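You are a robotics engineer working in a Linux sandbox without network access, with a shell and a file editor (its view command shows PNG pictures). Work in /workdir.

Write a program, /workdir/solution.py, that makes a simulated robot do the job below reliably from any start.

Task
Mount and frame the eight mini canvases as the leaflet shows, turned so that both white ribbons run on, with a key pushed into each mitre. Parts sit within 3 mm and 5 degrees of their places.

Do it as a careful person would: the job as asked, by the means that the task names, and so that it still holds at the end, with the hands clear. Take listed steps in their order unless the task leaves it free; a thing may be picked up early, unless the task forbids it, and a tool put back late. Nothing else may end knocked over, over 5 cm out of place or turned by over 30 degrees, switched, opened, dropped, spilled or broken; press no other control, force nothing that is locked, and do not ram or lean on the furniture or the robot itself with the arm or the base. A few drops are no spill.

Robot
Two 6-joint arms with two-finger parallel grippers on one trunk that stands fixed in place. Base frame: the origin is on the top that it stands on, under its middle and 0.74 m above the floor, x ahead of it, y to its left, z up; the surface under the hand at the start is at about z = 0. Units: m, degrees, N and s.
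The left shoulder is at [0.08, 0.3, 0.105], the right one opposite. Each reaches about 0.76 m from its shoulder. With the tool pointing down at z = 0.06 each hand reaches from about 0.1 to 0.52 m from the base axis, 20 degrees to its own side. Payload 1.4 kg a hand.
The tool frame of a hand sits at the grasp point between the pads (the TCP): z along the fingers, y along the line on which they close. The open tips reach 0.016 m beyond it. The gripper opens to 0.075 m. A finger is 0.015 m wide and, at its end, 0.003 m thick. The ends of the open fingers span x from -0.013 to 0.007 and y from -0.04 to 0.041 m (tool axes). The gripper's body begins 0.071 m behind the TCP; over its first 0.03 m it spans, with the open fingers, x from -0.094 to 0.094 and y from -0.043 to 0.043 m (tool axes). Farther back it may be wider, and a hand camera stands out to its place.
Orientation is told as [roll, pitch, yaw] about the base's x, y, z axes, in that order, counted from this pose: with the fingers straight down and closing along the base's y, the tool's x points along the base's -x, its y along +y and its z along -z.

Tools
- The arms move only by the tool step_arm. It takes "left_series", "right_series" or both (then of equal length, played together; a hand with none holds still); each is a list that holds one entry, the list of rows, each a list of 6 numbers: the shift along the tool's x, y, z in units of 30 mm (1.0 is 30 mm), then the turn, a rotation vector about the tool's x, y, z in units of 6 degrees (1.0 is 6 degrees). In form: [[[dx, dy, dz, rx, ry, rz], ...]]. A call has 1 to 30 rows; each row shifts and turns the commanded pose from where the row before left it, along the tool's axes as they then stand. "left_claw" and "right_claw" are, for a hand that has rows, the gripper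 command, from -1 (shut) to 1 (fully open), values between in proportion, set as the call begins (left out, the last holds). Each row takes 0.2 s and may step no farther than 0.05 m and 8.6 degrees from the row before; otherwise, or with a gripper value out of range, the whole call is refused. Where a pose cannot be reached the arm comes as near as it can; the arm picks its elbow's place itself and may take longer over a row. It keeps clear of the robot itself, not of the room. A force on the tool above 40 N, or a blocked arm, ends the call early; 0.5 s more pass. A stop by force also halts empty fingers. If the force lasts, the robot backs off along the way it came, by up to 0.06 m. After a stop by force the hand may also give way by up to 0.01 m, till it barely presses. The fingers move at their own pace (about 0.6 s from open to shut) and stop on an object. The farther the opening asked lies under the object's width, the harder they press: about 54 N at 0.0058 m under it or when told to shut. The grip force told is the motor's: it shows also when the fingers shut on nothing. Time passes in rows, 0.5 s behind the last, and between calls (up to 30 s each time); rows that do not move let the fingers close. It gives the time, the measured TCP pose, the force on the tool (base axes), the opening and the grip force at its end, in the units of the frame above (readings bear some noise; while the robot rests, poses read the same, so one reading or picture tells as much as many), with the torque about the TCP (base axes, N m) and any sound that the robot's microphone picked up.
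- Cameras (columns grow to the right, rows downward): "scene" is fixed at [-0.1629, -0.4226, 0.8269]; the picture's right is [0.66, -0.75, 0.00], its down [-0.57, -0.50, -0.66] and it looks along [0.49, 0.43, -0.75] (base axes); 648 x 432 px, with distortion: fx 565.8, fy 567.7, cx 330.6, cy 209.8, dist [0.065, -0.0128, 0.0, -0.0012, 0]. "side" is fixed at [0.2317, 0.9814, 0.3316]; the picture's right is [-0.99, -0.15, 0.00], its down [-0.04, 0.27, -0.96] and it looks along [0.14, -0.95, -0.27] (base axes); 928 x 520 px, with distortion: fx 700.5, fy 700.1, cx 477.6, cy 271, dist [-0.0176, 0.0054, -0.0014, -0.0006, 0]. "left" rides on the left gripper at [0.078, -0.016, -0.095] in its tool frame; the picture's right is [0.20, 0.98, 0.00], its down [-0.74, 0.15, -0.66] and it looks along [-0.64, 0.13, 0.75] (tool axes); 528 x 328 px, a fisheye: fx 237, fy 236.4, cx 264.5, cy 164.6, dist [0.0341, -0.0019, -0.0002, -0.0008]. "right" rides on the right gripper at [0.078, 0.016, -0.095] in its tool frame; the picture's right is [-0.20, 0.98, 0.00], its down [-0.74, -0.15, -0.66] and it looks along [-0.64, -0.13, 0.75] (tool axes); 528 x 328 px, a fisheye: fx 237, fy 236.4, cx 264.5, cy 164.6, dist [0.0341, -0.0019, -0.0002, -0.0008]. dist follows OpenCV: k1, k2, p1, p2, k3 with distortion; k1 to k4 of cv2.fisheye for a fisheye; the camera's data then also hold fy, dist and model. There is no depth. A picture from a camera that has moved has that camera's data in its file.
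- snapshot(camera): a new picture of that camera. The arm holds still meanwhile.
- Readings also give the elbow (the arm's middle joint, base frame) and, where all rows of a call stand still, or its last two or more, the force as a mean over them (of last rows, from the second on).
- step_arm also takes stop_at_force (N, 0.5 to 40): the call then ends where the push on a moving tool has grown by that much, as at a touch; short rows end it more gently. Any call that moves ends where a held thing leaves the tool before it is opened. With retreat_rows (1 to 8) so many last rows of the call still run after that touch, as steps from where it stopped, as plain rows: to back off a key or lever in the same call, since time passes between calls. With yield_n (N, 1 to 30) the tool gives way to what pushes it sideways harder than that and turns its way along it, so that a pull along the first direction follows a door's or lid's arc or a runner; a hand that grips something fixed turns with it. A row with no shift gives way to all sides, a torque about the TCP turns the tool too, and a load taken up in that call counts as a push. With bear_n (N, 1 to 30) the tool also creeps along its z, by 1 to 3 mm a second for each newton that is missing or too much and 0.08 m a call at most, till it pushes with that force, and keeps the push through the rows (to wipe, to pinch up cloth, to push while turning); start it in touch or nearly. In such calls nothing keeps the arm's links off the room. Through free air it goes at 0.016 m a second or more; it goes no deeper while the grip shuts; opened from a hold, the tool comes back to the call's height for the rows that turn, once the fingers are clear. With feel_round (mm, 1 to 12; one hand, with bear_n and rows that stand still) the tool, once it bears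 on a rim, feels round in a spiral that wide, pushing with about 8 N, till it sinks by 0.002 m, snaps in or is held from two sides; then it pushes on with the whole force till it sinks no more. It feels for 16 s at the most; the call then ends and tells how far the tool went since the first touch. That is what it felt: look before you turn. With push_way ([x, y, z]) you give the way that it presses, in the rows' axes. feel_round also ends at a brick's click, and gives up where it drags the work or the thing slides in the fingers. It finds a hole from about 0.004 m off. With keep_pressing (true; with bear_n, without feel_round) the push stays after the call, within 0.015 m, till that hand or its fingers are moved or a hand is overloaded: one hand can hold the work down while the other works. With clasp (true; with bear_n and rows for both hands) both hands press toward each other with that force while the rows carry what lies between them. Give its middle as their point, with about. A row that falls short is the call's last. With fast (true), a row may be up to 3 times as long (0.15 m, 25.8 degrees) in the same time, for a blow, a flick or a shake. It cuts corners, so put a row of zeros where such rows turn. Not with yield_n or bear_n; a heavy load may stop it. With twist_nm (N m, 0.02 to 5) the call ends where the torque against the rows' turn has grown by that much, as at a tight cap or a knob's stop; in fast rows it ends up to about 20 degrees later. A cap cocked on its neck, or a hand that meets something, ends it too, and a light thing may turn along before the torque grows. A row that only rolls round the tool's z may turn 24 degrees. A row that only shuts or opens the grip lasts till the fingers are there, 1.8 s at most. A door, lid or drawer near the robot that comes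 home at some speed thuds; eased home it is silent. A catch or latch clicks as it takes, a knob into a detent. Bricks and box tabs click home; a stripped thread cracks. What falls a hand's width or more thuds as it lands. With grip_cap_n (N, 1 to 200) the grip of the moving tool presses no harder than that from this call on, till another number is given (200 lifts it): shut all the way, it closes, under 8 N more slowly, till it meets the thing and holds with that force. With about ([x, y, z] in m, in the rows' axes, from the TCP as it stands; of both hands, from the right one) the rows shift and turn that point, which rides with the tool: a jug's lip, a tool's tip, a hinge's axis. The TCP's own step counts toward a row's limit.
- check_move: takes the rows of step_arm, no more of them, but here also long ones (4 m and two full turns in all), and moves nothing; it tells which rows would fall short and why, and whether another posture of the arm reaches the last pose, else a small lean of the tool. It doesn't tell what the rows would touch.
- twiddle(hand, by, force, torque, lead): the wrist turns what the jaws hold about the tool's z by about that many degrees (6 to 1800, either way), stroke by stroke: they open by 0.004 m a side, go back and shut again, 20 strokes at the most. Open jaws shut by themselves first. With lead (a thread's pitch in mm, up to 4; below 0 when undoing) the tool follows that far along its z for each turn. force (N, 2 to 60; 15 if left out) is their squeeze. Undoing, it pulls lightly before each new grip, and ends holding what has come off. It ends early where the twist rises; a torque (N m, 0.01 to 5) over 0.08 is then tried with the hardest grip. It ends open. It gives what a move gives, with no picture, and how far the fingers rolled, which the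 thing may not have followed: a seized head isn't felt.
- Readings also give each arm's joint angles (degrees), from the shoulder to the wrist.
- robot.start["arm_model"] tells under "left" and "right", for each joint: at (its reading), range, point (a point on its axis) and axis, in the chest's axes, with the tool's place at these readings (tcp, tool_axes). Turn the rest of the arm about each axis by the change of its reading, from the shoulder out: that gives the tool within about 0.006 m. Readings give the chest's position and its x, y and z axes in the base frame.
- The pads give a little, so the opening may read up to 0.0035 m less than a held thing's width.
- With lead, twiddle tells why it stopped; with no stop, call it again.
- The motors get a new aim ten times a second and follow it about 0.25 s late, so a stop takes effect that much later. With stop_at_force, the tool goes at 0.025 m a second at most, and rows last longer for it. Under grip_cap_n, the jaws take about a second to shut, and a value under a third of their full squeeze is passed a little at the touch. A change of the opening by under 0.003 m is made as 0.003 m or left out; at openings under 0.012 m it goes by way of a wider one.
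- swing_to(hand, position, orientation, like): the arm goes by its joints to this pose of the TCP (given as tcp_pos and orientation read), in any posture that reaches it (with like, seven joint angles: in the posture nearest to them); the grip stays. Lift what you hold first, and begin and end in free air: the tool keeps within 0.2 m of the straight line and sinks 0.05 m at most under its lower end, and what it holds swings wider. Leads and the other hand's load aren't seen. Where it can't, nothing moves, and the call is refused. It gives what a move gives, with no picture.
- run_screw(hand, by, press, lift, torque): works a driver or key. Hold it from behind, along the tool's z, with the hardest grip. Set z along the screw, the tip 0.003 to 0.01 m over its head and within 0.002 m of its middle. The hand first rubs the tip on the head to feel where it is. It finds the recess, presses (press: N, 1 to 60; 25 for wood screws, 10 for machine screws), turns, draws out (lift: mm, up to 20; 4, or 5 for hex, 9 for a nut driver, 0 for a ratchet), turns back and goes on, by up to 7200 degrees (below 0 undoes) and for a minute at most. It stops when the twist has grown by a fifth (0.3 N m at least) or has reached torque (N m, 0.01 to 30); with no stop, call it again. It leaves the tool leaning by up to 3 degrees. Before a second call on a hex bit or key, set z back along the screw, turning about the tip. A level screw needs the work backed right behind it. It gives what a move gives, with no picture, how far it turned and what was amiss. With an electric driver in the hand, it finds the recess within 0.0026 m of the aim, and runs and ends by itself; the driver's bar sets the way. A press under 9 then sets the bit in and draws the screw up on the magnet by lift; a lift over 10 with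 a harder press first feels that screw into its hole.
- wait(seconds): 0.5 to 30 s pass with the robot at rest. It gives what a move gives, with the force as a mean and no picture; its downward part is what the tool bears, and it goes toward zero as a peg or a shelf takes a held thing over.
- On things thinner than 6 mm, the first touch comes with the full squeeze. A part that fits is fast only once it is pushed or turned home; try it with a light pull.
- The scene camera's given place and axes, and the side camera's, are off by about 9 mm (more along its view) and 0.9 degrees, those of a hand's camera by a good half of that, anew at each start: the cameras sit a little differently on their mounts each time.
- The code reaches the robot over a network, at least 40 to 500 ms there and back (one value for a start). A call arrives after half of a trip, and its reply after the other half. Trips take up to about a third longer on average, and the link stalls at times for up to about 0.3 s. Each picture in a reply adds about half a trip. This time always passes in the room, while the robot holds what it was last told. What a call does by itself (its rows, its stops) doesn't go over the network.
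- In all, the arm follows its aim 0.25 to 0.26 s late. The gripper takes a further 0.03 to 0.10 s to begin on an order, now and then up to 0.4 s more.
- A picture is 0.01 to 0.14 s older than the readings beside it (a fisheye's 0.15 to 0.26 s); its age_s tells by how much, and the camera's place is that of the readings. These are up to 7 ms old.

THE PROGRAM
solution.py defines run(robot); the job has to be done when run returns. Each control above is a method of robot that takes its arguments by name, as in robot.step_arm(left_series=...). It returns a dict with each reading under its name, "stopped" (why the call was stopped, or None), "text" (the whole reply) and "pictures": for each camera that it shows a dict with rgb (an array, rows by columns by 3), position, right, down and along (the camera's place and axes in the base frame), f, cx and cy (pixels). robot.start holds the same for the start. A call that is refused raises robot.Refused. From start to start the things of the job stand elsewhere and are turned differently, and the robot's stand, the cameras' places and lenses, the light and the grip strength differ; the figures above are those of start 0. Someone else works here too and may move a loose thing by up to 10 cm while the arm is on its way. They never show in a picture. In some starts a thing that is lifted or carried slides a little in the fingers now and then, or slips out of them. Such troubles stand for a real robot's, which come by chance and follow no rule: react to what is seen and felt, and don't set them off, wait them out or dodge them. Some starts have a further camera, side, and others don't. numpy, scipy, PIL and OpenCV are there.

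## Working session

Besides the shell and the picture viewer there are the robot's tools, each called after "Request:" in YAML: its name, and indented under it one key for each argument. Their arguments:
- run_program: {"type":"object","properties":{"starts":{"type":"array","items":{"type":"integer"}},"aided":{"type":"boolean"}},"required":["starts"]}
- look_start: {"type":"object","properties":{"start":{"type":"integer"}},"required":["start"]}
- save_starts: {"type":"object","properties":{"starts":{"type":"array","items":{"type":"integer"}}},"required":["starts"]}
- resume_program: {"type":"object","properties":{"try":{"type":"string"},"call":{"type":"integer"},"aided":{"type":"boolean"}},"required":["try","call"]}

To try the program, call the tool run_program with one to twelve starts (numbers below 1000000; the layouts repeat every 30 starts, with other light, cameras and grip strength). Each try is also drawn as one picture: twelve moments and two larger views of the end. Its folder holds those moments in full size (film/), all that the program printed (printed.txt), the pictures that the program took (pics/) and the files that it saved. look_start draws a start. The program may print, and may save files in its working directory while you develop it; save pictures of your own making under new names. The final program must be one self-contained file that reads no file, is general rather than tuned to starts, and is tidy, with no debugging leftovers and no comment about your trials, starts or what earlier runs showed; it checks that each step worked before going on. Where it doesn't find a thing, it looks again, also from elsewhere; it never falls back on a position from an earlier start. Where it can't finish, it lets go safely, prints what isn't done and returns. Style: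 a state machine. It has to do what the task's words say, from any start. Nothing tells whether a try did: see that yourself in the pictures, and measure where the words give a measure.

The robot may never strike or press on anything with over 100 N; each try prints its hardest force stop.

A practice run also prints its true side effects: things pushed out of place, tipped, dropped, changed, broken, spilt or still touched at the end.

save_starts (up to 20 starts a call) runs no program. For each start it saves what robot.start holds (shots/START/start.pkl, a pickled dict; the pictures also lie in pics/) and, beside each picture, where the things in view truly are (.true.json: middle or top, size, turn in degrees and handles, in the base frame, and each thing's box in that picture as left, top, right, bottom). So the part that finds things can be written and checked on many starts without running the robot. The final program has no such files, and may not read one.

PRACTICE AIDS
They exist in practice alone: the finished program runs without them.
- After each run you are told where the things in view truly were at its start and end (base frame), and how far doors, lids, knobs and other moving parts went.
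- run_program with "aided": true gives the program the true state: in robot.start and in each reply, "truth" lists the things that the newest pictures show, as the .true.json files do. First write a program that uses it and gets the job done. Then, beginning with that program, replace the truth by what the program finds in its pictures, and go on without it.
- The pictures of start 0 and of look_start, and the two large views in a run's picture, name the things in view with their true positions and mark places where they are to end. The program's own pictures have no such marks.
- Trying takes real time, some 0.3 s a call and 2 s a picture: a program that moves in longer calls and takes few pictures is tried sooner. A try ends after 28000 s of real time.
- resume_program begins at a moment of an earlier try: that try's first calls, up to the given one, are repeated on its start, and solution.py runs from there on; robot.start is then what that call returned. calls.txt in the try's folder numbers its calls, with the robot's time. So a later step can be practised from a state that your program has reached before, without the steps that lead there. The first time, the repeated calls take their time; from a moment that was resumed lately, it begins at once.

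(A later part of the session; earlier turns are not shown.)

```bash
cd /workdir && cat src/i_hands.py src/j_views.py
```

```text
# --------------------------------------------------------------------------------------
# Taking, carrying and letting go
# --------------------------------------------------------------------------------------

PAD_GIVE = 0.0006  # by how much the opening reads under the width of what is held
# How a part may sit, slide, yield to a push and creep between the pads (tool axes).
FRESH_GRIP = spread((0.7, 0.3, 0.5), (0.5, 0.8, 0.4))
SLIDE = spread((3, 0.1, 3), (0.3, 6, 0.3))
YIELD = spread((0.3, 0.1, 0.3), (0.2, 0.5, 0.2))
CREEP = spread(0.05, 0.05)


def travel(scene, arm, goal, opening=None):
    """Takes the arm through the air to the joint angles `goal`."""
    load = load_balls(arm.load, arm.load.pose) if arm.load else None
    path = None if np.isnan(goal).any() else Room(scene, arm).way(
        arm.q, goal, max(arm.finger_gap(), opening or 0), load)
    if path is None:
        raise NoWay
    arm.follow(path, 1.0, opening)


def park(scene, arm):
    if abs(arm.q - PARKED).max() > 8 * DEG:
        travel(scene, arm, PARKED)


def look(scene, arm, play=CREEP):
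    """Takes a picture, corrects the belief with the things that it shows, and returns them."""
    picture = scene.snapshot(arm)
    if arm.load:
        scene.belief.loosen(arm.load, in_hand(arm.load.pose, play))
        scene.recheck(arm, picture, arm.load, in_hand(arm.load.pose, SLIDE))
    return scene.observe(arm, picture, scene.nearby(arm))


def attach(arm, part):
    """The pads centre the part and, unless the grip is skew, lay its faces against theirs."""
    held = inv(arm.tool()) @ part.place()
    square = is_square(part, inv(held))
    if square:
        axis, pinch = held[:3, abs(held[1, :3]).argmax()], apply(inv(held), PINCH)
        held[:3, :3] = Rotation.from_rotvec(np.cross(axis, (0, np.sign(axis[1]), 0))).as_matrix() @ held[:3, :3]
        held[:3, 3] = PINCH - held[:3, :3] @ pinch
    held[1, 3] -= apply(held, (0, 0, part.size[2] / 2))[1]
    part.assume(held, in_hand(held, FRESH_GRIP) + (0 if square else lying(1.5, 10)))
    part.holder, arm.load, arm.load_width = arm, part, arm.opening + PAD_GIVE


def in_hand(held, covariance):
    """A covariance, told about the pads in the tool's axes, in the axes of the held part."""
    lever = carry_over(inv(held) @ pose(PINCH))
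    return lever @ covariance @ lever.T


def detach(arm, covariance):
    part, arm.load = arm.load, None
    part.assume(part.place(), covariance, arm)


# --------------------------------------------------------------------------------------
# Aiming. The last millimetres are gone by the shoulder alone, while friction locks the
# other joints, so where the part will land is known before it touches
# --------------------------------------------------------------------------------------

LEVER = {"canvas": 0.025, "long bar": 0.09, "short bar": 0.035, "key": 0.012}  # of what has to fit
SMALLEST_NUDGE = np.array([0.10, np.inf, 0.3, 0.09, 0.04, 0.04]) * DEG


def landing(arm, target):
    """Where the held part comes down if only the shoulder moves.

    Gives its error in the axes of `target`, how each joint changes that, and the shoulder's turn.
    """
    T = arm.load.place()
    rates = block_diag(target[:3, :3].T, target[:3, :3].T) @ jacobian(arm.q + arm.state[:6], arm.side, T[:3, 3])
    error, arc = to_vector(inv(target) @ T), rates[:, 1] / rates[2, 1]
    return error - arc * error[2], rates - np.outer(arc, rates[2]), -error[2] / rates[2, 1]


def miss(part, error):
    return np.linalg.norm(error[:2]) + 0.7 * LEVER[part.kind] * abs(error[5])


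def best_nudge(part, error, rates):
    """The change of the joints that best takes an error away, without steps too small to be made."""
    weights = np.array([1, 1, 0, 0.012, 0.012, LEVER[part.kind]])
    A, b, options = rates * weights[:, None], -error * weights, []
    for used in itertools.product((False, True), (False,), *[(False, True)] * 4):
        used, change = np.array(used), np.zeros(6)
        if used.any():
            change[used] = np.linalg.solve(A[:, used].T @ A[:, used] + 1e-5 * np.eye(used.sum()), A[:, used].T @ b)
            scatter = ((SMALLEST_NUDGE[used] + 0.2 * abs(change[used])) * np.linalg.norm(A[:, used], axis=0)) ** 2
            options.append((((A @ change - b) ** 2).sum() + 0.5 * scatter.sum(), change))
    return min(options, key=lambda option: option[0])[1]


def above(arm, target, height):
    """The joints from which the shoulder alone brings the held part down by `height` to the target."""
    q = arm.joints(target @ inv(arm.load.pose))
    return q - np.eye(6)[1] * height / -jacobian(q, arm.side, target[:3, 3])[2, 1]


def dip(arm, turn_by):
    """Lowers the tool with the shoulder alone."""
    q, band = arm.q, arm.friction(arm.q)[1] * arm.trailing[0, 1]
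    arm.send([q + np.eye(6)[1] * angle for angle in (0, band, band + turn_by / 2, band + turn_by, band + turn_by)])


# --------------------------------------------------------------------------------------
# Looking the table over
# --------------------------------------------------------------------------------------

CELL = 0.005  # of maps of the table
COARSE = 3  # pixels to a ray, where a whole picture is foreseen
SURVEY_OPENING = 0.012


def grid(xs, ys, z=0.0):
    return np.stack([*np.meshgrid(xs, ys, indexing="ij"), np.full((len(xs), len(ys)), z)], -1)


def grown(mask, pixels):
    disc = cv2.getStructuringElement(cv2.MORPH_ELLIPSE, (2 * pixels + 1, 2 * pixels + 1))
    return cv2.dilate(mask.astype(np.uint8), disc) > 0


def balanced_hsv(rgb, table):
    """Hue, saturation and value of colours, in a light in which the table is white."""
    return cv2.cvtColor((rgb / table).astype(np.float32), cv2.COLOR_RGB2HSV)


def behind(eye, points, boxes, balls=np.zeros((0, 4))):
    """Which points are hidden from the eye by one of the boxes or balls."""
    lines, hidden = points - eye, np.zeros(len(points), bool)
    for T, half in boxes:
        start, along = apply(inv(T), eye), lines @ T[:3, :3] + 1e-12
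        a, b = (-start - half) / along, (half - start) / along
        hidden |= np.maximum(np.minimum(a, b).max(1), 0) < np.minimum(np.maximum(a, b).min(1), 1)
    centres = balls[:, :3] - eye
    ahead = unit(lines) @ centres.T
    return hidden | ((ahead > 0) & ((centres ** 2).sum(1) - ahead ** 2 < balls[:, 3] ** 2)).any(1)


class View:
    """A hand camera's picture and what it should show. The table is in sight where it is `clear`."""

    def __init__(self, scene, arm, picture):
        self.scene, self.arm, self.picture = scene, arm, picture
        picture.pose = arm.camera()
        pixels = picture.lattice(COARSE)
        self.rays = picture.rays(pixels.reshape(-1, 2))
        eye, rays = picture.pose[:3, 3], self.rays @ picture.pose[:3, :3].T
        points = eye + rays * (eye[2] / np.maximum(-rays[:, 2:], 1e-3))
        room, own = Room(scene, arm), arm_balls(arm, arm.q[None], np.zeros((0, 4)))[0]
        hidden = behind(eye, points, room.robot[::2] + room.robot[1:2], np.vstack([own[:8], room.other[0]]))
        hidden |= np.isfinite(look_along(picture.pose, self.rays, scene.hiding(arm)[:1])[0])
        hidden |= ~picture.inside(pixels.reshape(-1, 2)) | (np.linalg.norm(points - eye, axis=1) > 0.6)
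        self.past_robot = ~grown(self.enlarged(hidden), 2)
        if scene.board.pose is not None:
            hidden |= behind(eye, points, room.tall)
        self.clear = ~grown(self.enlarged(hidden), 2)
        self.renderings = {}
        soft = cv2.GaussianBlur(picture.rgb, (0, 0), 0.7)
        ground = soft[self.clear & self.enlarged(np.isinf(self.foreseen()[0]))]
        grey = ground[np.ptp(ground, axis=1) < 0.2 * ground.max(1)]
        self.hsv = balanced_hsv(soft, np.median(grey if len(grey) > 500 else soft.reshape(-1, 3), 0))

    def foreseen(self, but=None):
        """For each ray, the depth and the colour (hue, saturation, value) that the known things give."""
        depth, colours = np.full(len(self.rays), np.inf), np.zeros((len(self.rays), 3), np.float32)
        for body in self.scene.known():
            if body is not but:
                if body not in self.renderings:
                    self.renderings[body] = look_along(self.picture.pose, self.rays, [(body.shape, body.place())])
                nearer = self.renderings[body][0] < depth
                depth[nearer], colours[nearer] = (values[nearer] for values in self.renderings[body])
        return depth, balanced_hsv(colours[None], MATERIALS["table"][0])[0]

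    def enlarged(self, values):
        """From one value a ray to one a pixel."""
        width, height = self.picture.size
        values = values.reshape(-(-height // COARSE), -1, *values.shape[1:])
        return values.repeat(COARSE, 0).repeat(COARSE, 1)[:height, :width]

    def shows(self, points):
        return self.picture.lookup(self.picture.pixels(points), self.clear)

    def guess_board(self):
        """Where the table, as seen from above, looks most like the board, and how much so."""
        def tones(rgb):
            return np.sqrt(cv2.GaussianBlur(rgb, (0, 0), 0.8))

        plan = grid(*(np.arange(CELL / 2 - half, half, CELL) for half in (0.11, 0.175)))
        eye = shift(z=50)
        _, pattern = look_along(eye, unit(plan.reshape(-1, 3) - eye[:3, 3]), [(board_shape(), np.eye(4))])
        pattern, n = pattern.reshape(plan.shape), 110
        middle = self.picture.pose[:2, 3]
        points = grid(*(middle[:, None] + np.arange(-n, n + 1) * CELL), PLINTH_TOP)
        top, shown = self.picture.sample(self.picture.pixels(points)), self.shows(points)
        top[~shown] = np.median(self.picture.rgb[self.clear], 0)
        guesses = []
        for yaw in range(-88, 90, 4):
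            turned = cv2.warpAffine(top, cv2.getRotationMatrix2D((n, n), -yaw, 1), top.shape[:2],
                                    borderMode=cv2.BORDER_REPLICATE)
            scores = cv2.matchTemplate(tones(turned), tones(pattern), cv2.TM_CCOEFF_NORMED)
            best = np.unravel_index(scores.argmax(), scores.shape)
            offset = (best + (np.array(pattern.shape[:2]) - 1) / 2 - n) * CELL
            guesses.append((flat(*middle, yaw * DEG) @ shift(*offset), scores[best]))
        return max(guesses, key=lambda guess: guess[1])


def sharpness(eye, points):
    """How well things on the table show from the eye, from 0 to 1."""
    distance = np.linalg.norm(points - eye, axis=-1)
    return np.clip((0.52 - distance * np.sqrt(distance / eye[..., 2])) / 0.2, 0, 1)


class Survey:
    """Chooses the postures to look from. `wanted` tells how much each of the `spots` calls for a look."""

    def __init__(self, scene):
        self.scene = scene
        spots = grid(np.arange(-0.04, 0.8, 0.025), np.arange(-1, 1, 0.025)).reshape(-1, 3)
        reach = np.min([np.linalg.norm(spots - shoulder(arm.side), axis=1) for arm in scene.arms], 0)
        self.spots = spots[reach < 0.74]
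        self.wanted = np.zeros(len(self.spots))
        self.map = grid(np.arange(0.05, 0.6, CELL), np.arange(-0.6, 0.6, CELL))
        self.bare = np.zeros(self.map.shape[:2], bool)
        self.leaflet_votes = np.zeros(len(LEAFLET_PLACES))
        self.outlooks = {arm: self.sample_outlooks(arm) for arm in scene.arms}

    def sample_outlooks(self, arm):
        """Random postures with the hand high and the camera looking down, and how well each shows each spot."""
        low, high = np.array([(-110, -35, 45, 40, 45, -112), (110, 50, 130, 85, 135, 112)]) * DEG
        q = np.random.default_rng(0).uniform(low, high, (8000, 6))
        balls, cameras = arm_balls(arm, q, hand_balls(FULL_OPENING, arm.side)), forward(q, arm.side) @ arm.mount
        good = ((balls[:, 8:, 2] - balls[:, 8:, 3]).min(1) > 0.08) & (cameras[:, 2, 2] < -0.68)
        q, cameras = q[good][:1200], cameras[good][:1200]
        lens = Picture(self.scene.robot.start["pictures"][arm.name])
        pixels = lens.lattice(1)
        depth, _ = look_along(arm.mount, lens.rays(pixels.reshape(-1, 2)), [(hand_shape(SURVEY_OPENING), np.eye(4))])
        clear = ~grown(np.isfinite(depth).reshape(pixels.shape[:2]) | ~lens.inside(pixels), 22)
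        return q, np.array([lens.lookup(lens.project(apply(inv(T), self.spots)), clear)
                            * sharpness(T[:3, 3], self.spots) for T in cameras], np.float32)

    def want(self, middle, radius, weight=1.0):
        """Calls for looks round a place."""
        wanted = weight * np.exp(-0.5 * (np.linalg.norm(self.spots[:, :2] - middle[:2], axis=1) / radius) ** 2)
        self.wanted = np.maximum(self.wanted, wanted * (box_distance(self.spots, bench_boxes(self.scene)) > 0))

    def move_on(self, arms):
        """Takes one of the arms to where its camera shows most of what is wanted, and returns it."""
        options = []
        for arm in arms:
            q, coverage = self.outlooks[arm]
            effort = abs(q - arm.q).max(1) + abs(self.scene.other(arm).q - PARKED).max()
            gains = coverage @ self.wanted / (1 + effort / (400 * DEG))
            gains *= Room(self.scene, arm, parked=True).gaps(q, FULL_OPENING) > 0.025
            options += [(gains[i], arm, i) for i in np.argsort(-gains)[:8]]
        for _, arm, i in sorted(options, key=lambda option: -option[0]):
            q, coverage = self.outlooks[arm]
            park(self.scene, self.scene.other(arm))
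            self.wanted *= 1 - 0.4 * coverage[i]
            coverage[i] = 0
            try:
                travel(self.scene, arm, q[i], SURVEY_OPENING)
                return arm
            except NoWay:
                continue
        raise NoWay

    def note(self, view):
        """Takes in what a view shows. Spots where something unexplained lies stay wanted."""
        picture, eye = view.picture, view.picture.pose[:3, 3]
        covered = view.enlarged(np.isfinite(view.foreseen()[0]))
        bare = (view.hsv[..., 1] < 0.13) & (abs(view.hsv[..., 2] - 1) < 0.55) & view.clear & ~covered
        settled = ~grown(~(bare | grown(covered, 4)), 2) & view.clear
        self.wanted *= 1 - 0.8 * picture.lookup(picture.pixels(self.spots), settled) * sharpness(eye, self.spots)
        self.bare |= picture.lookup(picture.pixels(self.map), bare) & (sharpness(eye, self.map) > 0.2)

    def note_leaflet(self, view):
        """Narrows down where the leaflet stands, by where its white margins could show against the table."""
        picture, plane = view.picture, self.scene.board.pose @ LEAFLET_PLANE
        for sign, place in itertools.product((1, -1), range(len(LEAFLET_PLACES))):
            edge = LEAFLET_PLACES[place] + sign * LEAFLET_HALF
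            points = grid(edge + sign * np.array([-7, -5, 5, 8, 12]) * MM, np.linspace(0.011, 0.07, 12))
            points = apply(plane, points[..., [2, 0, 1]])
            pixels = picture.pixels(points)
            if picture.lookup(pixels, view.past_robot).all() and np.linalg.norm(points[0, 0] - picture.pose[:3, 3]) < 0.42:
                tones = np.log(picture.sample(pixels).min(-1) + 5)
                steps = tones[:2].mean(0) - tones[2:].max(0)
                self.leaflet_votes[place] += np.clip((min(steps[:2].mean(), np.median(steps)) - 0.06) / 0.08, -0.5, 1)
        self.scene.leaflet_places = LEAFLET_PLACES[self.leaflet_votes > self.leaflet_votes.max() - 1.2]

    def free_spots(self, part):
        """Poses at which a part could be set down, and how much of the ground round each was not seen bare."""
        chance, n, (x, y, height) = np.random.default_rng(0), 6000, part.size
        poses = from_vectors(chance.uniform((0.08, -0.55, 0), (0.55, 0.55, 0), (n, 3)),
                             chance.uniform(-np.pi, np.pi, (n, 1)) * (0, 0, 1))
        ground = grid(*(np.linspace(-half, half, int(half / 0.006) + 1) for half in (x + 0.018, y + 0.018)))
        ground = apply(poses, ground.reshape(-1, 3))
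        cells = np.clip((ground - self.map[0, 0])[..., :2] / CELL + 0.5, 0, np.array(self.bare.shape) - 1).astype(int)
        clutter = 1 - self.bare[cells[..., 0], cells[..., 1]].mean(1)
        room = Room(self.scene, self.scene.arms[0], [part])
        free = [i for i in np.flatnonzero(clutter < 0.2)[:900]
                if box_distance(ground[i] + (0, 0, 0.002), room.low + room.tall + room.robot).min() > 0][:350]
        poses = poses[free]
        if not part.holder and is_toppled(part.pose) or part.holder and is_toppled(DOWN @ part.pose):
            tilts = turn(0, chance.choice((-20, 20, 160, 200), len(poses)) * DEG)
            poses = resting(poses @ tilts @ shift(z=-height / 2), skin(part.shape, 150)[0], [])
        return poses, 10 * clutter[free]
```

```bash
cd /workdir && cat src/k_finder.py
```

```text
# --------------------------------------------------------------------------------------
# Finding parts by their colours and silhouettes
# --------------------------------------------------------------------------------------

TINTS = {  # hue and its tolerance (degrees), least and most saturation, most brightness (the table's is 1)
    "purple": (267, 22, 0.22, 2, 9), "blue": (222, 18, 0.25, 2, 9), "teal": (182, 18, 0.25, 2, 9),
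    "green": (112, 28, 0.22, 2, 9), "pink": (330, 18, 0.18, 2, 9), "red": (0, 11, 0.3, 2, 9),
    "orange": (22, 8, 0.4, 2, 9), "yellow": (53, 11, 0.3, 2, 9),
    "bar": (31.5, 7, 0.27, 0.68, 9), "key": (18, 12, 0.12, 0.52, 0.95),
}
FALLEN = spread(4, 6)  # the covariance of a part that may lie anyhow


def likeness(hsv, material, leeway=1.0):
    """How much colours are like a material's, from 0 to 1."""
    hue, tolerance, least, most, brightest = TINTS[material]
    tests = ((leeway * tolerance - abs(wrap(hsv[..., 0] - hue, 360))) / (0.6 * tolerance),
             (hsv[..., 1] - least) / 0.1, (leeway * most - hsv[..., 1]) / 0.1, (brightest - hsv[..., 2]) / 0.2)
    return np.clip(np.minimum.reduce(tests) + 0.5, 0, 1)


def resting(poses, points, boxes):
    """The poses, raised or lowered till the points rest on the table or on level boxes."""
    points = apply(poses, points)
    ground = np.zeros(points.shape[:2])
    for T, half in boxes:
        over = (abs((points - T[:3, 3]) @ T[:3, :2]) < half[:2]).all(-1)
        ground = np.maximum(ground, over * (T[2, 3] + half[2]))
    poses[:, 2, 3] += (ground - points[..., 2]).max(1)
    return poses


class Finder:
    """Seeks one part in one view. `telling` marks the pixels where its colour would mean something."""

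    def __init__(self, view, part):
        self.view, self.part, self.picture, self.scene = view, part, view.picture, view.scene
        self.depth, expected = view.foreseen(but=part)
        self.telling = view.clear & ~grown(view.enlarged(likeness(expected, part.material, 1.6) > 0.3), 3)
        self.like = likeness(view.hsv, part.material) * self.telling

    def cover(self, poses, count, margin=0.0):
        """For the silhouette at each pose: its area in the part's colour and its telling area, in pixels."""
        _, points, normals = skin(self.part.shape, count, margin)
        seen = inv(self.picture.pose) @ poses
        points, normals = apply(seen, points), normals @ seen[:, :3, :3].swapaxes(1, 2)
        areas = np.maximum(-(points * normals).sum(-1), 0) / (points ** 2).sum(-1) ** 1.5 * self.picture.focal.prod()
        pixels = self.picture.project(points)
        return [(areas * self.picture.lookup(pixels, image)).sum(1) for image in (self.like, self.telling)]

    def overlap(self, T):
        """The shares of the silhouette, and of a rim round it, that have the part's colour."""
        (like, area), (wider_like, wider_area) = (np.ravel(self.cover(T[None], 3000, m)) for m in (0.0, 0.005))
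        return like / (area + 10), (wider_like - like) / max(wider_area - area, 10)

    def patch(self, T, points):
        """The share of these points that tell anything, and the share of those that have the part's colour."""
        pixels = self.picture.pixels(apply(T, points.reshape(-1, 3)))
        telling, like = (self.picture.lookup(pixels, image) for image in (self.telling, self.like))
        return telling.mean(), like.sum() / max(telling.sum(), 1)

    def in_sight(self, T):
        """Whether enough of the part would show to tell what it is. Of a long bar one end will do."""
        points = skin(self.part.shape, 3000, 0.005)[1]
        ends = [self.patch(T, points[points[:, 0] * sign > 0.75 * self.part.size[0]])[0] > 0.55 for sign in (1, -1)]
        shown = self.patch(T, points)[0]
        return shown > 0.55 and all(ends) or self.part.kind == "long bar" and shown > 0.68 and any(ends)

    def ends_there(self, T):
        """Whether the part's colour is seen to stop at its ends."""
        (x, y, height), stops = self.part.size, []
        for sign in (1, -1):
            patches = [self.patch(T, grid(sign * (x + np.linspace(0.002, 0.012, 5)), np.linspace(-y, y, 7), z))
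                       for z in (0, height)]
            if any(shown > 0.5 for shown, _ in patches):
                stops.append(any(shown > 0.5 and like < 0.3 for shown, like in patches))
        return all(stops) and len(stops) > (self.part.kind != "long bar")

    def is_gone(self):
        """Whether the part would show plainly where it is believed to be, and does not."""
        T, eye = self.part.pose, self.picture.pose[:3, 3]
        points = apply(T, skin(self.part.shape, 150)[1])
        pixels, distances = self.picture.pixels(points), np.linalg.norm(points - eye, axis=1)
        unhidden = self.picture.lookup(pixels, self.view.enlarged(self.depth)) > distances - 0.01
        plain = unhidden & self.picture.lookup(pixels, self.telling) & (distances < 0.3)
        return plain.mean() > 0.6 and self.overlap(T)[0] < 0.2

    def agrees(self):
        """Whether the colours fit the believed pose."""
        inside, rim = self.overlap(self.part.pose)
        return inside > 0.5 and rim < 0.45 and not (self.part.colour and self.ribbon_turn(self.part.pose))

    def blobs(self):
        """For each patch of the part's colour that could be it, the rays (base frame) through its pixels."""
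        mask = cv2.morphologyEx((self.like > 0.5).astype(np.uint8), cv2.MORPH_CLOSE,
                                np.ones((9, 9) if self.part.colour else (1, 1), np.uint8))
        count, labels, stats, _ = cv2.connectedComponentsWithStats(mask)
        eye = self.picture.pose[:3, 3]
        for label in sorted(range(1, count), key=lambda i: -stats[i, cv2.CC_STAT_AREA])[:12]:
            rays = self.picture.rays(np.argwhere(labels == label)[:, ::-1]) @ self.picture.pose[:3, :3].T
            distances = eye[2] / np.maximum(-rays[:, 2], 0.1)
            size = (distances ** 2).sum() / self.picture.focal.prod() / (4 * self.part.size[0] * self.part.size[1])
            if len(rays) > 45 and 0.25 < size < 7 and np.median(distances) < 0.45:
                yield rays

    def best_pose(self, rays, fallen):
        """The pose whose silhouette best covers a patch, found by random trials that narrow down."""
        chance, eye, (half, _, height) = np.random.default_rng(0), self.picture.pose[:3, 3], self.part.size
        count, n, centre = 160 if half > 0.05 else 90, 900 if fallen else 350, shift(z=height / 2)
        rays = rays[chance.integers(len(rays), size=(2, n))]
        ends = eye + rays * ((height / 2 + fallen * chance.uniform(0, 0.035, n) - eye[2]) / rays[..., 2])[..., None]
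        along = ends[1] - ends[0]
        poses = from_vectors(ends.mean(0), np.arctan2(along[:, 1:2], along[:, :1]) * (0, 0, 1))
        poses = poses @ from_vectors(chance.normal(size=(n, 1)) * (0.25 * half, 0, 0), np.zeros((n, 3)))
        if fallen and self.part.kind == "key":
            poses = poses @ turn(0, chance.integers(2, size=n) * np.pi / 2)
        boxes = [box for box in Room(self.scene, self.view.arm, [self.part]).low
                 if fallen and box_distance(ends[0, :40], [box]).min() < half + 0.02]
        support = np.vstack(skin(self.part.shape, 150)[:2]) - centre[:3, 3]
        steps = np.array([0.12 * half + 0.002, 0.004, 0.004, 0.3 * fallen, fallen * 0.005 / half, 0.005 / half])
        for scale in (1.0, 0.7, 0.5, 0.3, 0.2, 0.1):
            poses = resting(poses, support, boxes)
            like, area = self.cover(poses @ inv(centre), count)
            best = poses[np.argsort(-(2 * like - area) / (like.max() + 1) + 4 * poses[:, 2, 3])[:10]]
            trials = chance.normal(size=(n // 2, 6)) * steps * scale
            trials[:, 5] += np.pi * (chance.random(n // 2) < 0.2)
            poses = np.vstack([best, best[chance.integers(10, size=n // 2)] @ from_vectors(trials[:, :3], trials[:, 3:])])
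        return best[0] @ inv(centre)

    def ribbon_turn(self, T):
        """By how much a canvas's pose has to be turned to have its ribbon where it shows; None if that is unclear."""
        steps = np.linspace(-21, 21, 22)
        spots = grid(steps, steps, CANVAS_HEIGHT / MM)
        middle = np.polyval(np.polyfit((-25, 0, 25), RIBBONS[self.part.colour], 2), spots[..., 0])
        ribbon, scores = np.exp(-0.5 * ((spots[..., 1] - middle) / 3.5) ** 2), []
        for quarter in range(4):
            pixels = self.picture.pixels(apply(T @ turn(2, quarter * np.pi / 2), spots * MM))
            shown = self.picture.lookup(pixels, self.view.clear)
            if shown.mean() < 0.6:
                return None
            scores.append(np.corrcoef(ribbon[shown], -self.picture.lookup(pixels, self.view.hsv)[shown][:, 1])[0, 1])
        second, best = np.sort(scores)[-2:]
        return np.argmax(scores) * np.pi / 2 if best > 0.5 and best > second + 0.15 else None

    def fitted(self, T, covariance):
        """The pose that the picture's edges give near T, and the share of the outline that they confirm."""
        self.part.assume(T, covariance)
        _, fit = self.scene.match(self.view.arm, self.picture, [self.part])
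        self.part.pose = None
        return fit.pose(), fit.shares[0]

    def is_convincing(self, T, share, level):
        inside, rim = self.overlap(T)
        if self.part.material == "bar" and not (inside > 0.88 and self.ends_there(T)):
            return False
        if level and box_distance(apply(T, [(0, 0, 0.005)]), Room(self.scene, self.view.arm).low)[0] < 0:
            return False
        return inside > 0.55 and rim < (0.2 if self.part.kind == "key" else 0.35) and share > (0.7 if level else 0.55)

    def candidates(self, fallen):
        for rays in self.blobs():
            T, covariance = self.best_pose(rays, fallen), FALLEN
            inside, rim = self.overlap(T)
            if inside < 0.55 or rim > 0.45 or not self.in_sight(T):
                continue
            level = tilt_of(T) < 8 * DEG and T[2, 3] < 0.004
            if level:
                T, covariance = flat(*T[:2, 3], yaw_of(T)), lying(3, 0.3 / self.part.size[0] ** 0.7)
            flips = (0, np.pi) if self.part.material == "bar" else (0,)
            T, share = max((self.fitted(T @ turn(2, flip), covariance) for flip in flips), key=lambda fit: fit[1])
            angle = self.ribbon_turn(T) if self.part.colour else 0
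            if angle is not None and self.is_convincing(T, share, level):
                yield T @ turn(2, angle), covariance, share

    def find(self, fallen=False):
        """Tells whether the view shows the part; if so, the belief takes it in."""
        self.part.pose = None
        found = max(self.candidates(fallen), key=lambda candidate: candidate[2], default=None)
        if found:
            self.part.assume(*found[:2])
            self.scene.observe(self.view.arm, self.picture, [self.part], least=0.4)
        return found is not None
```

```bash
cd /workdir && cat src/l_job.py
```

```text
# --------------------------------------------------------------------------------------
# The job, as a state machine: each state is a method that returns the next one
# --------------------------------------------------------------------------------------

# The height over its seat at which a part may first touch, how closely it is aimed,
# and how far the shoulder then dips it.
ENTRY = {"canvas": (0.0083, 0.0006, 0.0045), "short bar": (0.017, 0.0005, 0.0045),
         "long bar": (0.020, 0.0005, 0.008), "key": (0.010, 0.0003, 0.0045)}
AIM_OFFSETS = np.array([(0, 0), (0, 0), (0.7, 0), (-0.35, 0.6), (-0.35, -0.6)]) * MM
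AIM_HEIGHT = 0.0045
SEAT_PLAY = spread((0.25, 0.25, 0.05), (0.02, 0.02, 0.08))  # how far a push may shift the board and what is on it
EASY = 1.5  # the cost of a carry beyond which a detour is weighed
MOST_SETBACKS, MOST_STATES = 10, 2000


class Job:
    """`part` is the part being dealt with, `carry` the plan for it and `stage` the kind of part whose turn it is."""

    def __init__(self, robot):
        self.scene = Scene(robot)
        self.survey = self.part = self.carry = None
        self.stage, self.looks_left, self.misses = "canvas", 14, 0
        self.dropped = set()

    def run(self):
        state = self.wake
        for _ in range(MOST_STATES):
            try:
                state = state()
            except Interrupted:
                state = self.recover
            if state is None:
                break
        self.finish()

    @property
    def arm(self):
        return self.carry.arm

    # Getting to know the room

    def wake(self):
        scene = self.scene
        for arm in scene.arms:
            mounted = scene.find_mount(arm, Picture(scene.robot.start["pictures"][arm.name]))
            arm.resume()
            park(scene, arm)
            if not mounted:
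                arm.set_fingers(FULL_OPENING)
                scene.find_mount(arm, scene.snapshot(arm))
        self.survey = Survey(scene)
        return self.find_board

    def find_board(self):
        scene, survey = self.scene, self.survey
        for looks in range(24):
            if looks % 8 == 0:
                survey.want(np.array([0.33, 0]), 0.25)
            arm = survey.move_on(scene.arms)
            view = View(scene, arm, scene.snapshot(arm))
            T, score = view.guess_board()
            if score > 0.55:
                scene.board.assume(T, lying(15, 4))
                if scene.observe(arm, view.picture, [scene.board], least=0.55):
                    return self.calibrate
                scene.board.pose = None
            survey.note(view)
            if score > 0.45:
                survey.want(T[:3, 3], 0.1)
        return None

    def calibrate(self):
        """Each hand looks at the board, which ties the arms' true poses to it."""
        for arm in sorted(self.scene.arms, key=lambda arm: -abs(arm.q - PARKED).max()):
            self.survey.wanted[:] = 0
            self.survey.want(self.scene.board.pose[:3, 3], 0.1)
            self.take_in(self.survey.move_on([arm]))
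        self.survey.want(self.scene.board.pose[:3, 3], 0.35)
        return self.search

    def search(self):
        if not self.looks_left or all(part.pose is not None for part in self.scene.parts):
            return self.choose
        self.looks_left -= 1
        self.take_in(self.survey.move_on(self.scene.arms))
        return self.search

    def take_in(self, arm, doubted=()):
        """Takes a picture, forgets the parts that are not where they were, and finds unknown ones.

        Gives the parts that the picture confirms. Those that are `doubted` are checked more closely.
        """
        scene, picture = self.scene, self.scene.snapshot(arm)
        for part, leeway in doubted:
            scene.recheck(arm, picture, part, leeway)
        seen = set(scene.observe(arm, picture, scene.nearby(arm, 0.3)))
        view = View(scene, arm, picture)
        seen -= {part for part, _ in doubted if part in seen and not Finder(view, part).agrees()}
        for part in scene.nearby(arm, 0.3)[1:]:
            if part not in seen and Finder(view, part).is_gone():
                self.lose(part)
        for part in reversed(scene.parts):
            if part.pose is None and any(Finder(view, part).find(fallen) for fallen in {False, part in self.dropped}):
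                seen.add(part)
        self.survey.note(view)
        self.survey.note_leaflet(view)
        return seen

    def lose(self, part, fallen=False):
        """Forgets where a part is, and calls for a search round its last place."""
        self.survey.want(self.scene.board.pose[:3, 3], 0.35, 0.02)
        self.survey.want(part.place()[:3, 3], 0.08)
        if fallen or part.seat is not None:
            self.dropped.add(part)
        if part.holder:
            part.holder.load = None
        part.pose = part.holder = part.seat = None
        self.looks_left = 8

    # Deciding what to do next

    def free_seats(self, part):
        taken = [other.seat[:3, 3] for other in self.scene.parts if other.seat is not None]
        return [seat for seat in seats(part.kind, part.colour) if not any(np.allclose(seat[:3, 3], p) for p in taken)]

    def plan(self, part, detour=False):
        """The easiest carry for a part: to a seat or, where that is hard or a detour is asked for, to a free spot."""
        planner = Planner(self.scene, part, self.free_seats(part))
        direct = planner.direct()
        if direct.cost < EASY + part.detours and not detour:
            return direct
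        staged = planner.by_way_of(*self.survey.free_spots(part))
        return staged if detour or staged.cost + part.detours < direct.cost else direct

    def choose(self):
        """Canvases, then bars, then keys; within a stage, the part that is easiest to bring."""
        todo = [part for part in self.scene.parts if part.seat is None]
        if not todo or todo[0].kind != self.stage:
            return self.inspect
        todo = [part for part in todo if part.kind == self.stage and part.setbacks < MOST_SETBACKS]
        if not todo:
            return None
        known = [part for part in todo if part.pose is not None]
        known.sort(key=lambda part: Planner(self.scene, part, self.free_seats(part)).direct().cost + part.setbacks)
        for self.part in known:
            self.carry = self.plan(self.part)
            if np.isfinite(self.carry.cost):
                return self.approach
        for part in todo:
            part.setbacks += 3
            if part.pose is None and part.setbacks > 3:
                self.dropped.add(part)
            elif part.pose is not None:
                self.lose(part, fallen=part.pose[2, 3] > 0.002)
        self.survey.want(self.scene.board.pose[:3, 3], 0.45, 0.3)
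        self.looks_left = 12
        return self.search

    # Taking a part

    def grip_pose(self):
        return self.part.pose @ self.carry.grip

    def clearance(self, opening):
        """How much room the hand has on its way down to the part."""
        q = self.arm.joints(pick_poses(self.grip_pose()))
        return -1 if np.isnan(q).any() else Room(self.scene, self.arm, [self.part]).gaps(q, opening).min()

    def approach(self):
        """Goes over the part and makes sure that it is still there."""
        scene, arm, part, planned = self.scene, self.arm, self.part, self.part.pose
        park(scene, scene.other(arm))
        opening = grip_width(part, self.carry.grip) + PICK_GAP
        if self.clearance(opening) < 0.004:
            opening += NARROW_GAP - PICK_GAP
        travel(scene, arm, arm.joints(pick_poses(self.grip_pose())[0]), opening)
        scene.belief.loosen(part, FALLEN / 9 if planned[2, 3] > 0.002 else lying(1, 1))
        if part not in self.take_in(arm, [(part, lying(6, 0.8 / part.size[0] ** 0.7))]):
            part.setbacks += 1
            if part.pose is not None:
                self.lose(part)
            return self.search
        change = to_vector(inv(planned) @ part.pose)
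        if max(np.linalg.norm(change[:3]) / 0.012, np.linalg.norm(change[3:]) / (8 * DEG)) > 1 \
                or self.clearance(opening) < TIGHT_GAP / 2:
            part.setbacks += 1
            return self.choose
        return self.descend

    def descend(self):
        """Brings the open fingers round the part, in two steps where there is little room."""
        scene, arm, part = self.scene, self.arm, self.part
        if self.clearance(grip_width(part, self.carry.grip) + PICK_GAP) < 0.006:
            arm.glide(self.grip_pose() @ shift(z=-0.02), 0.4)
            look(scene, arm)
        _, near, there = pick_poses(self.grip_pose())
        arm.follow(np.vstack([arm.line(near), arm.line(there, near)]), 0.4)
        for _ in range(3):
            scene.belief.loosen(part, lying(0.5, 0.5))
            if part not in self.take_in(arm, [(part, lying(3, 0.4 / part.size[0] ** 0.7))]):
                break
            error = to_vector(inv(self.grip_pose()) @ arm.tool())
            if (abs(error[:3]) < (0.002 if part.kind == "key" else 0.003, 0.003, 0.0015)).all():
                return self.grip
            arm.glide(self.grip_pose() @ shift(*-0.3 * error[:3]), 0.25, free=False)
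        part.setbacks += 1
        self.rise(arm)
        return self.search

    def grip(self):
        arm, part = self.arm, self.part
        opening = arm.opening
        most = grip_width(part, self.carry.grip)
        least = most if is_square(part, self.carry.grip) else 0.55 * min(most, 2 * part.size[1])
        arm.set_fingers(0)
        if not least - 0.0025 < arm.opening + PAD_GIVE < most + 0.0025:
            arm.set_fingers(opening)
            self.rise(arm)
            self.scene.belief.loosen(part, lying(4, 4))
            part.setbacks += 1
            return self.choose
        attach(arm, part)
        self.misses = 0
        return self.lift

    def rise(self, arm, height=0.05):
        """Goes straight up or, where the arm is too short for that, back along the fingers."""
        try:
            arm.glide(shift(z=height) @ arm.tool(), 0.4, free=False)
        except NoWay:
            arm.glide(arm.tool() @ shift(z=-height), 0.4, free=False)

    def lift(self):
        if self.carry.seat is not None and miss(self.part, self.seat_error()) < 0.002:
            return self.press
        self.rise(self.arm)
        look(self.scene, self.arm)
        return self.bring

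    # Bringing it to its place

    def bring(self):
        """Carries the part over its goal, planned anew for the way it sits in the fingers."""
        scene, part = self.scene, self.part
        arm, carry = part.holder, self.plan(part, detour=self.misses >= len(AIM_OFFSETS))
        if not np.isfinite(carry.cost):
            part.setbacks += 1
            self.put_down(arm)
            return self.search
        self.carry, held = carry, part.pose
        travel(scene, arm, arm.joints(place_poses(carry.goal @ inv(held))[0]))
        look(scene, arm)
        if np.linalg.norm(to_vector(inv(held) @ part.pose) / np.repeat((0.003, 4 * DEG), 3)) > 1:
            return self.bring
        return self.set_down if carry.seat is None else self.aim

    def set_down(self):
        """Leaves the part on a free spot, to be taken again with a better grip or by the other hand."""
        arm, part, goal = self.arm, self.part, self.carry.goal
        near, there = (shift(z=z) @ goal @ inv(part.pose) for z in (0.012, -0.0015))
        arm.follow(np.vstack([arm.line(near), arm.line(there, near)]), 0.3, free=False)
        T = part.place()
        self.let_go(arm)
        part.assume(flat(*T[:2, 3], np.arctan2(T[1, 0], T[0, 0])), lying(4, 2))
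        part.detours += 1
        part.setbacks += part.detours > 2
        self.rise(arm)
        self.take_in(arm)
        return self.choose

    def let_go(self, arm):
        part, opening = arm.load, arm.load_width + RELEASE_GAP
        detach(arm, spread(0.5, 0.5))
        arm.set_fingers(opening)
        return part

    def put_down(self, arm):
        """Lowers a part that can go nowhere till it rests on what is under it."""
        part = arm.load
        points = np.vstack(skin(part.shape, 150)[:2])
        T = resting(part.place()[None].copy(), points, Room(self.scene, arm).low)[0]
        with contextlib.suppress(Interrupted):
            arm.glide(T @ inv(part.pose), 0.3, free=False)
        if arm.load:
            self.let_go(arm)
            self.lose(part, fallen=True)
        self.rise(arm)

    # Putting it on

    def seat_pose(self, part, seat):
        """Where a seat is. A key's goes with the two bars that form its slot."""
        T = self.scene.board.pose @ seat
        bars = [bar for bar in self.scene.parts if part.kind == "key" and bar.material == "bar"
                and bar.seat is not None and box_distance(T[None, :3, 3], [bar.box()])[0] < 0.01]
        shifts = [to_vector(inv(T) @ bar.pose @ inv(bar.seat) @ seat) for bar in bars]
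        return T @ from_vector(np.mean(shifts, 0)) if bars else T

    def seat_error(self):
        return to_vector(inv(self.seat_pose(self.part, self.carry.seat)) @ self.part.place())

    def aim(self):
        """Holds the part just over its seat, corrects by sight till it would land right, and dips it."""
        arm, part = self.arm, self.part
        touch, tolerance, depth = ENTRY[part.kind]

        def target():
            return self.seat_pose(part, self.carry.seat) @ shift(*AIM_OFFSETS[self.misses], touch)

        arm.follow(np.vstack([arm.line(target() @ shift(z=0.016) @ inv(part.pose)), above(arm, target(), AIM_HEIGHT)]), 0.25)
        arm.resume()
        for nudges in range(10):
            look(self.scene, arm)
            error, rates, angle = landing(arm, target())
            height = (inv(target()) @ part.place())[2, 3]
            if miss(part, error) < tolerance * (1 + nudges / 10) or nudges == 9:
                break
            change = best_nudge(part, error, rates)
            change[1] = -0.3 * DEG * (height < 0.002)
            arm.nudge(change)
        dip(arm, angle * (height + depth) / height if height > 0.001 else DEG)
        look(self.scene, arm, YIELD)
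        return self.press

    def press(self):
        """Pushes the part home, gently till it has entered. One that does not give is lifted and aimed anew."""
        scene, arm, part = self.scene, self.arm, self.part
        touch, _, depth = ENTRY[part.kind]
        entered = touch - depth + 0.0027
        for pushes in range(4):
            height = self.seat_error()[2]
            if height > entered and pushes:
                break
            goal = height - 0.009 if height > entered else -0.003 * (pushes + 1)
            arm.glide(self.seat_pose(part, self.carry.seat) @ shift(z=goal) @ inv(part.pose), 0.15, free=False)
            for body in scene.known():
                if body is scene.board or body.seat is not None:
                    scene.belief.loosen(body, SEAT_PLAY / 4)
            look(scene, arm, YIELD)
            if goal < 0 and self.seat_error()[2] < 0.0012 + 0.0004 * pushes:
                return self.release
        self.misses += 1
        self.rise(arm, touch + 0.008 - self.seat_error()[2])
        if self.misses < len(AIM_OFFSETS):
            return self.aim
        part.setbacks += 2
        self.rise(arm, 0.025)
        return self.bring

    def release(self):
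        arm, part = self.arm, self.part
        self.let_go(arm)
        part.seat = self.carry.seat
        self.dropped.discard(part)
        self.rise(arm, PLACE_HOVER)
        self.check_seats(arm, [part])
        return self.search if part.pose is None else self.choose

    # Checking

    def check_seats(self, arm, parts):
        """Looks at parts that have been put on; those that are off their seats have to be done again."""
        seen = self.take_in(arm, [(part, spread(2, 0.25 / part.size[0] ** 0.7)) for part in parts])
        for part in seen.intersection(parts):
            if part.seat is not None:
                error = to_vector(inv(self.seat_pose(part, part.seat)) @ part.pose)
                if np.linalg.norm(error[:3]) > 0.0025 or np.linalg.norm(error[3:]) > 4 * DEG:
                    part.seat = None
                    part.setbacks += 2
        return seen

    def inspect(self):
        """After each stage, all that has been put on is looked over."""
        scene = self.scene
        unseen = {part for part in scene.parts if part.seat is not None}
        for _ in range(4):
            if unseen:
                self.survey.wanted[:] = 0
                for part in unseen:
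                    self.survey.want(part.pose[:3, 3], 0.03)
                unseen -= self.check_seats(self.survey.move_on(scene.arms), unseen)
                unseen = {part for part in unseen if part.seat is not None}
        todo = [part for part in scene.parts if part.seat is None]
        if not todo:
            return None
        self.stage = todo[0].kind
        return self.choose

    # When a move has been cut short

    def recover(self):
        """Finds out whether the part is still held, gets the hand clear, and goes on from there."""
        scene = self.scene
        if self.survey is None or scene.board.pose is None:
            self.looks_left -= 1
            return None if self.looks_left < 0 else self.find_board if self.survey else self.wake
        if self.part:
            self.part.setbacks += 1
        for arm in scene.arms:
            if arm.has_dropped():
                self.lose(arm.load, fallen=True)
            if arm.tool()[2, 3] < 0.07:
                with contextlib.suppress(Interrupted):
                    self.rise(arm, 0.04)
            if arm.load and arm.load.setbacks < MOST_SETBACKS:
                return self.bring
            if arm.load:
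                self.put_down(arm)
        return self.search

    def finish(self):
        for arm in self.scene.arms:
            with contextlib.suppress(Interrupted):
                if arm.load:
                    self.put_down(arm)
                park(self.scene, arm)
        left = [part.name for part in self.scene.parts if part.seat is None]
        print("Not done: " + ", ".join(left) if left else "All canvases, bars and keys are in place.")


def run(robot):
    Job(robot).run()
```

```bash
cd /workdir && ls dev runs | head -120 && cat dev/build.py dev/ed.py dev/hooks.py dev/harness.py
```

```text
dev:
b1.py
b2.py
b3.py
b4.py
ba.py
base0.py
base1.py
bf.py
boards.pkl
build.py
bundle.py
c1.py
cal.pkl
cal.py
calls.py
col.pkl
col.py
col2.py
conf.py
det.py
e1.py
e2.py
e3.py
e4.py
e5.py
e6.py
ed.py
f1.py
fake.py
feas.py
finger.pkl
fv.py
harness.py
held.py
hooks.py
kin0.py
lag.npy
layouts.py
leaf.py
leaf2.py
leaf3.py
m.py
near.py
nud.py
ov.py
over.py
p1.py
p2.py
plot.py
poses.pkl
q1.py
q2.py
q3.py
q4.py
replay.py
rough.py
sc.pkl
sc.py
sc2.py
sc3.py
sc4.py
sc5.py
scenes.py
scp.pkl
shots.py
sim.py
snap.py
states.py
t1.py
t2.py
t3.py
t4.py
t5.py
t6.py
views.pkl
vis.py
why.py
x1.py
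x2.py
x3.py
x4.py
x5.py
xcommon.py

runs:
002_start7
004_start0
005_start0
005_start12
005_start15
005_start27
006_start0
006_start1
006_start12
006_start15
006_start25
006_start29
007_start0
007_start12
008_start0
008_start12
009_start0
009_start12
009_start15
009_start25
010_start13
010_start29
010_start4
010_start9
011_start13
011_start21
011_start4
011_start9
012_start31
012_start33
012_start35
012_start38
012_start42
012_start46
"""build.py [experiment.py] : solution.py = src + harness (+ experiment); build.py final : src only"""
import sys,glob,pickle,json
sys.path.insert(0,'/workdir/dev')
src=''.join(open(f).read().rstrip('\n')+'\n\n\n' for f in sorted(glob.glob('/workdir/src/*.py'))).rstrip('\n')+'\n'
if sys.argv[1:]!=['final']:
    if len(sys.argv)>1:
        from layouts import layout,BY
        tab={}
        for s in range(30):
            st=pickle.load(open(f'/workdir/shots/{s}/start.pkl','rb'))
            tab[tuple(st['pictures']['scene']['position'])]=(s,BY[s],[(t['name'].replace(' mini','').replace(' frame','').replace('bow-tie ',''),*t['centre'][:2],t['yaw']) for t in layout(s)])
        src+='\nTABLE='+repr(tab)+'\n'+open('/workdir/dev/xcommon.py').read()+open(sys.argv[1]).read()
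    else: src+='\n_main=run\n'+open('/workdir/dev/hooks.py').read()
    src+=open('/workdir/dev/harness.py').read()
open('/workdir/solution.py','w').write(src); compile(src,'solution.py','exec')
def sub(f,a,b,n=1):
    f='/workdir/'+(f if '/' in f else __import__('glob').glob('/workdir/src/'+f+'_*.py')[0][9:])
    s=open(f).read(); assert s.count(a)>=1,(f,a); assert n!=1 or s.count(a)==1,('many',f,a); open(f,'w').write(s.replace(a,b))
def between(f,a,b,new):
    f='/workdir/'+(f if '/' in f else __import__('glob').glob('/workdir/src/'+f+'_*.py')[0][9:])
    s=open(f).read(); i=s.index(a); j=s.index(b,i) if b else len(s); open(f,'w').write(s[:i]+new+s[j:])
import time as _t0
def _wrap(cls,name,after):
    old=getattr(cls,name)
    def f(self,*a,**k):
        t=_t0.process_time()
        try: r=old(self,*a,**k)
        except Interrupted as e:
            LOG('!!',name,type(e).__name__,str(e)[:150]); raise
        after(self,r,_t0.process_time()-t,*a,**k); return r
    f.__name__=name; setattr(cls,name,f)
def _P(T): return 'none' if T is None else '(%.3f %.3f %.3f y%.0f t%.0f)'%(*T[:3,3],np.arctan2(T[1,0],T[0,0])/DEG,tilt_of(T)/DEG)
def _state(name):
    def after(j,r,dt):
        nx=getattr(r,'__name__',None); x=''
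        if name in('choose','bring') and j.carry and j.carry.arm and nx in('approach','aim','set_down','bring'):
            c=j.carry; x='%s %s %s cost %.2f pitch %.0f %s %s sb%d'%(j.part.name,_P(j.part.place()),c.arm.name,c.cost,np.degrees(np.arccos(np.clip(-c.grip[2,2],-1,1))),'STAGE' if c.seat is None else 'seat',_P(c.goal),j.part.setbacks)
        if name in('approach','descend') and j.part.pose is not None: x=MMD(to_vector(inv(j.grip_pose())@j.arm.tool()))
        if name=='grip': x=j.arm.opening
        if name in('aim','press','release') and j.part.pose is not None: x='%s m%d n%d %s'%(MMD(j.seat_error()),j.misses,_N[0],j.arm.force); _N[0]=0
        if name=='search' and nx=='search': x='missing '+','.join(p.name[:4] for p in j.scene.parts if p.pose is None)
        if name=='find_board': x=_P(j.scene.board.pose)
        if name=='inspect': x=' '.join('%s%.1f/%.1f'%(p.name[:2],np.linalg.norm(e[:3])*1e3,np.linalg.norm(e[3:])/DEG) for p in j.scene.parts if p.seat is not None for e in [to_vector(inv(j.scene.board.pose@p.seat)@p.pose)])
        if not(name=='search' and nx=='choose'): LOG(name,'->',nx,x,'(%.0fs)'%dt if dt>8 else '')
    _wrap(Job,name,after)
_N=[0]
for _n in 'wake find_board calibrate search choose approach descend grip lift bring set_down aim press release inspect recover'.split(): _state(_n)
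_wrap(Arm,'nudge',lambda *a:_N.__setitem__(0,_N[0]+1))
_wrap(Scene,'recheck',lambda s,r,dt,arm,pic,p,l: r and LOG('   MOVED',p.name,'held' if p.holder else _P(p.pose),MMD(to_vector(p.pose)) if p.holder else ''))
_wrap(Job,'lose',lambda s,r,dt,p,fallen=False: LOG('   LOST',p.name,fallen))
_wrap(Finder,'find',lambda s,r,dt,fallen=False: r and LOG('   found',s.part.name,_P(s.part.pose),'fallen' if fallen else ''))
import pickle as _pk, time as _tm, traceback as _tb
class _Rec:
    def __init__(s, robot):
        s.robot, s.start, s.Refused, s.n, s.t = robot, robot.start, robot.Refused, 0, 0
        s.f = open('rec.pkl', 'wb') if getattr(robot, 'replay', 0) is not True else None
        s.put(('start', {}, robot.start))
    def put(s, e):
        if s.f is None: return
        name, kw, r = e
        if isinstance(r, dict) and r.get('pictures'):
            r = dict(r, pictures={k: dict(p, rgb=cv2.imencode('.png', np.ascontiguousarray(p['rgb']))[1].tobytes()) for k, p in r['pictures'].items()})
        _pk.dump((name, kw, r), s.f); s.f.flush()
    def __getattr__(s, name):
        def call(**kw):
            s.n += 1
            try: r = getattr(s.robot, name)(**kw)
            except s.Refused as e:
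                s.put((name, kw, str(e))); LOG('REFUSED', name, str(e)[:200]); raise
            s.put((name, kw, r)); s.t = r.get('time_s', s.t)
            for k in r:
                if 'leant' in k: LOG('ALARM', k)
            return r
        return call
_R = None; _out = None
def LOG(*a):
    global _out
    line = '[%d %.0fs] ' % (_R.n, _R.t) + ' '.join(str(x) for x in a)
    if getattr(_R.robot, 'replay', 0) is True: print(line); return
    _out = _out or open('out.txt', 'w')
    _out.write(line + '\n'); _out.flush()
def MMD(v): return np.array2string(np.asarray(v) * np.repeat([1e3, 1 / DEG], 3), precision=2, suppress_small=True, floatmode='fixed', separator=' ')
def run(robot):
    global _R
    _R = _Rec(robot)
    try: _main(_R)
    except Exception:
        LOG(_tb.format_exc()); print(_tb.format_exc()[-300:])
```

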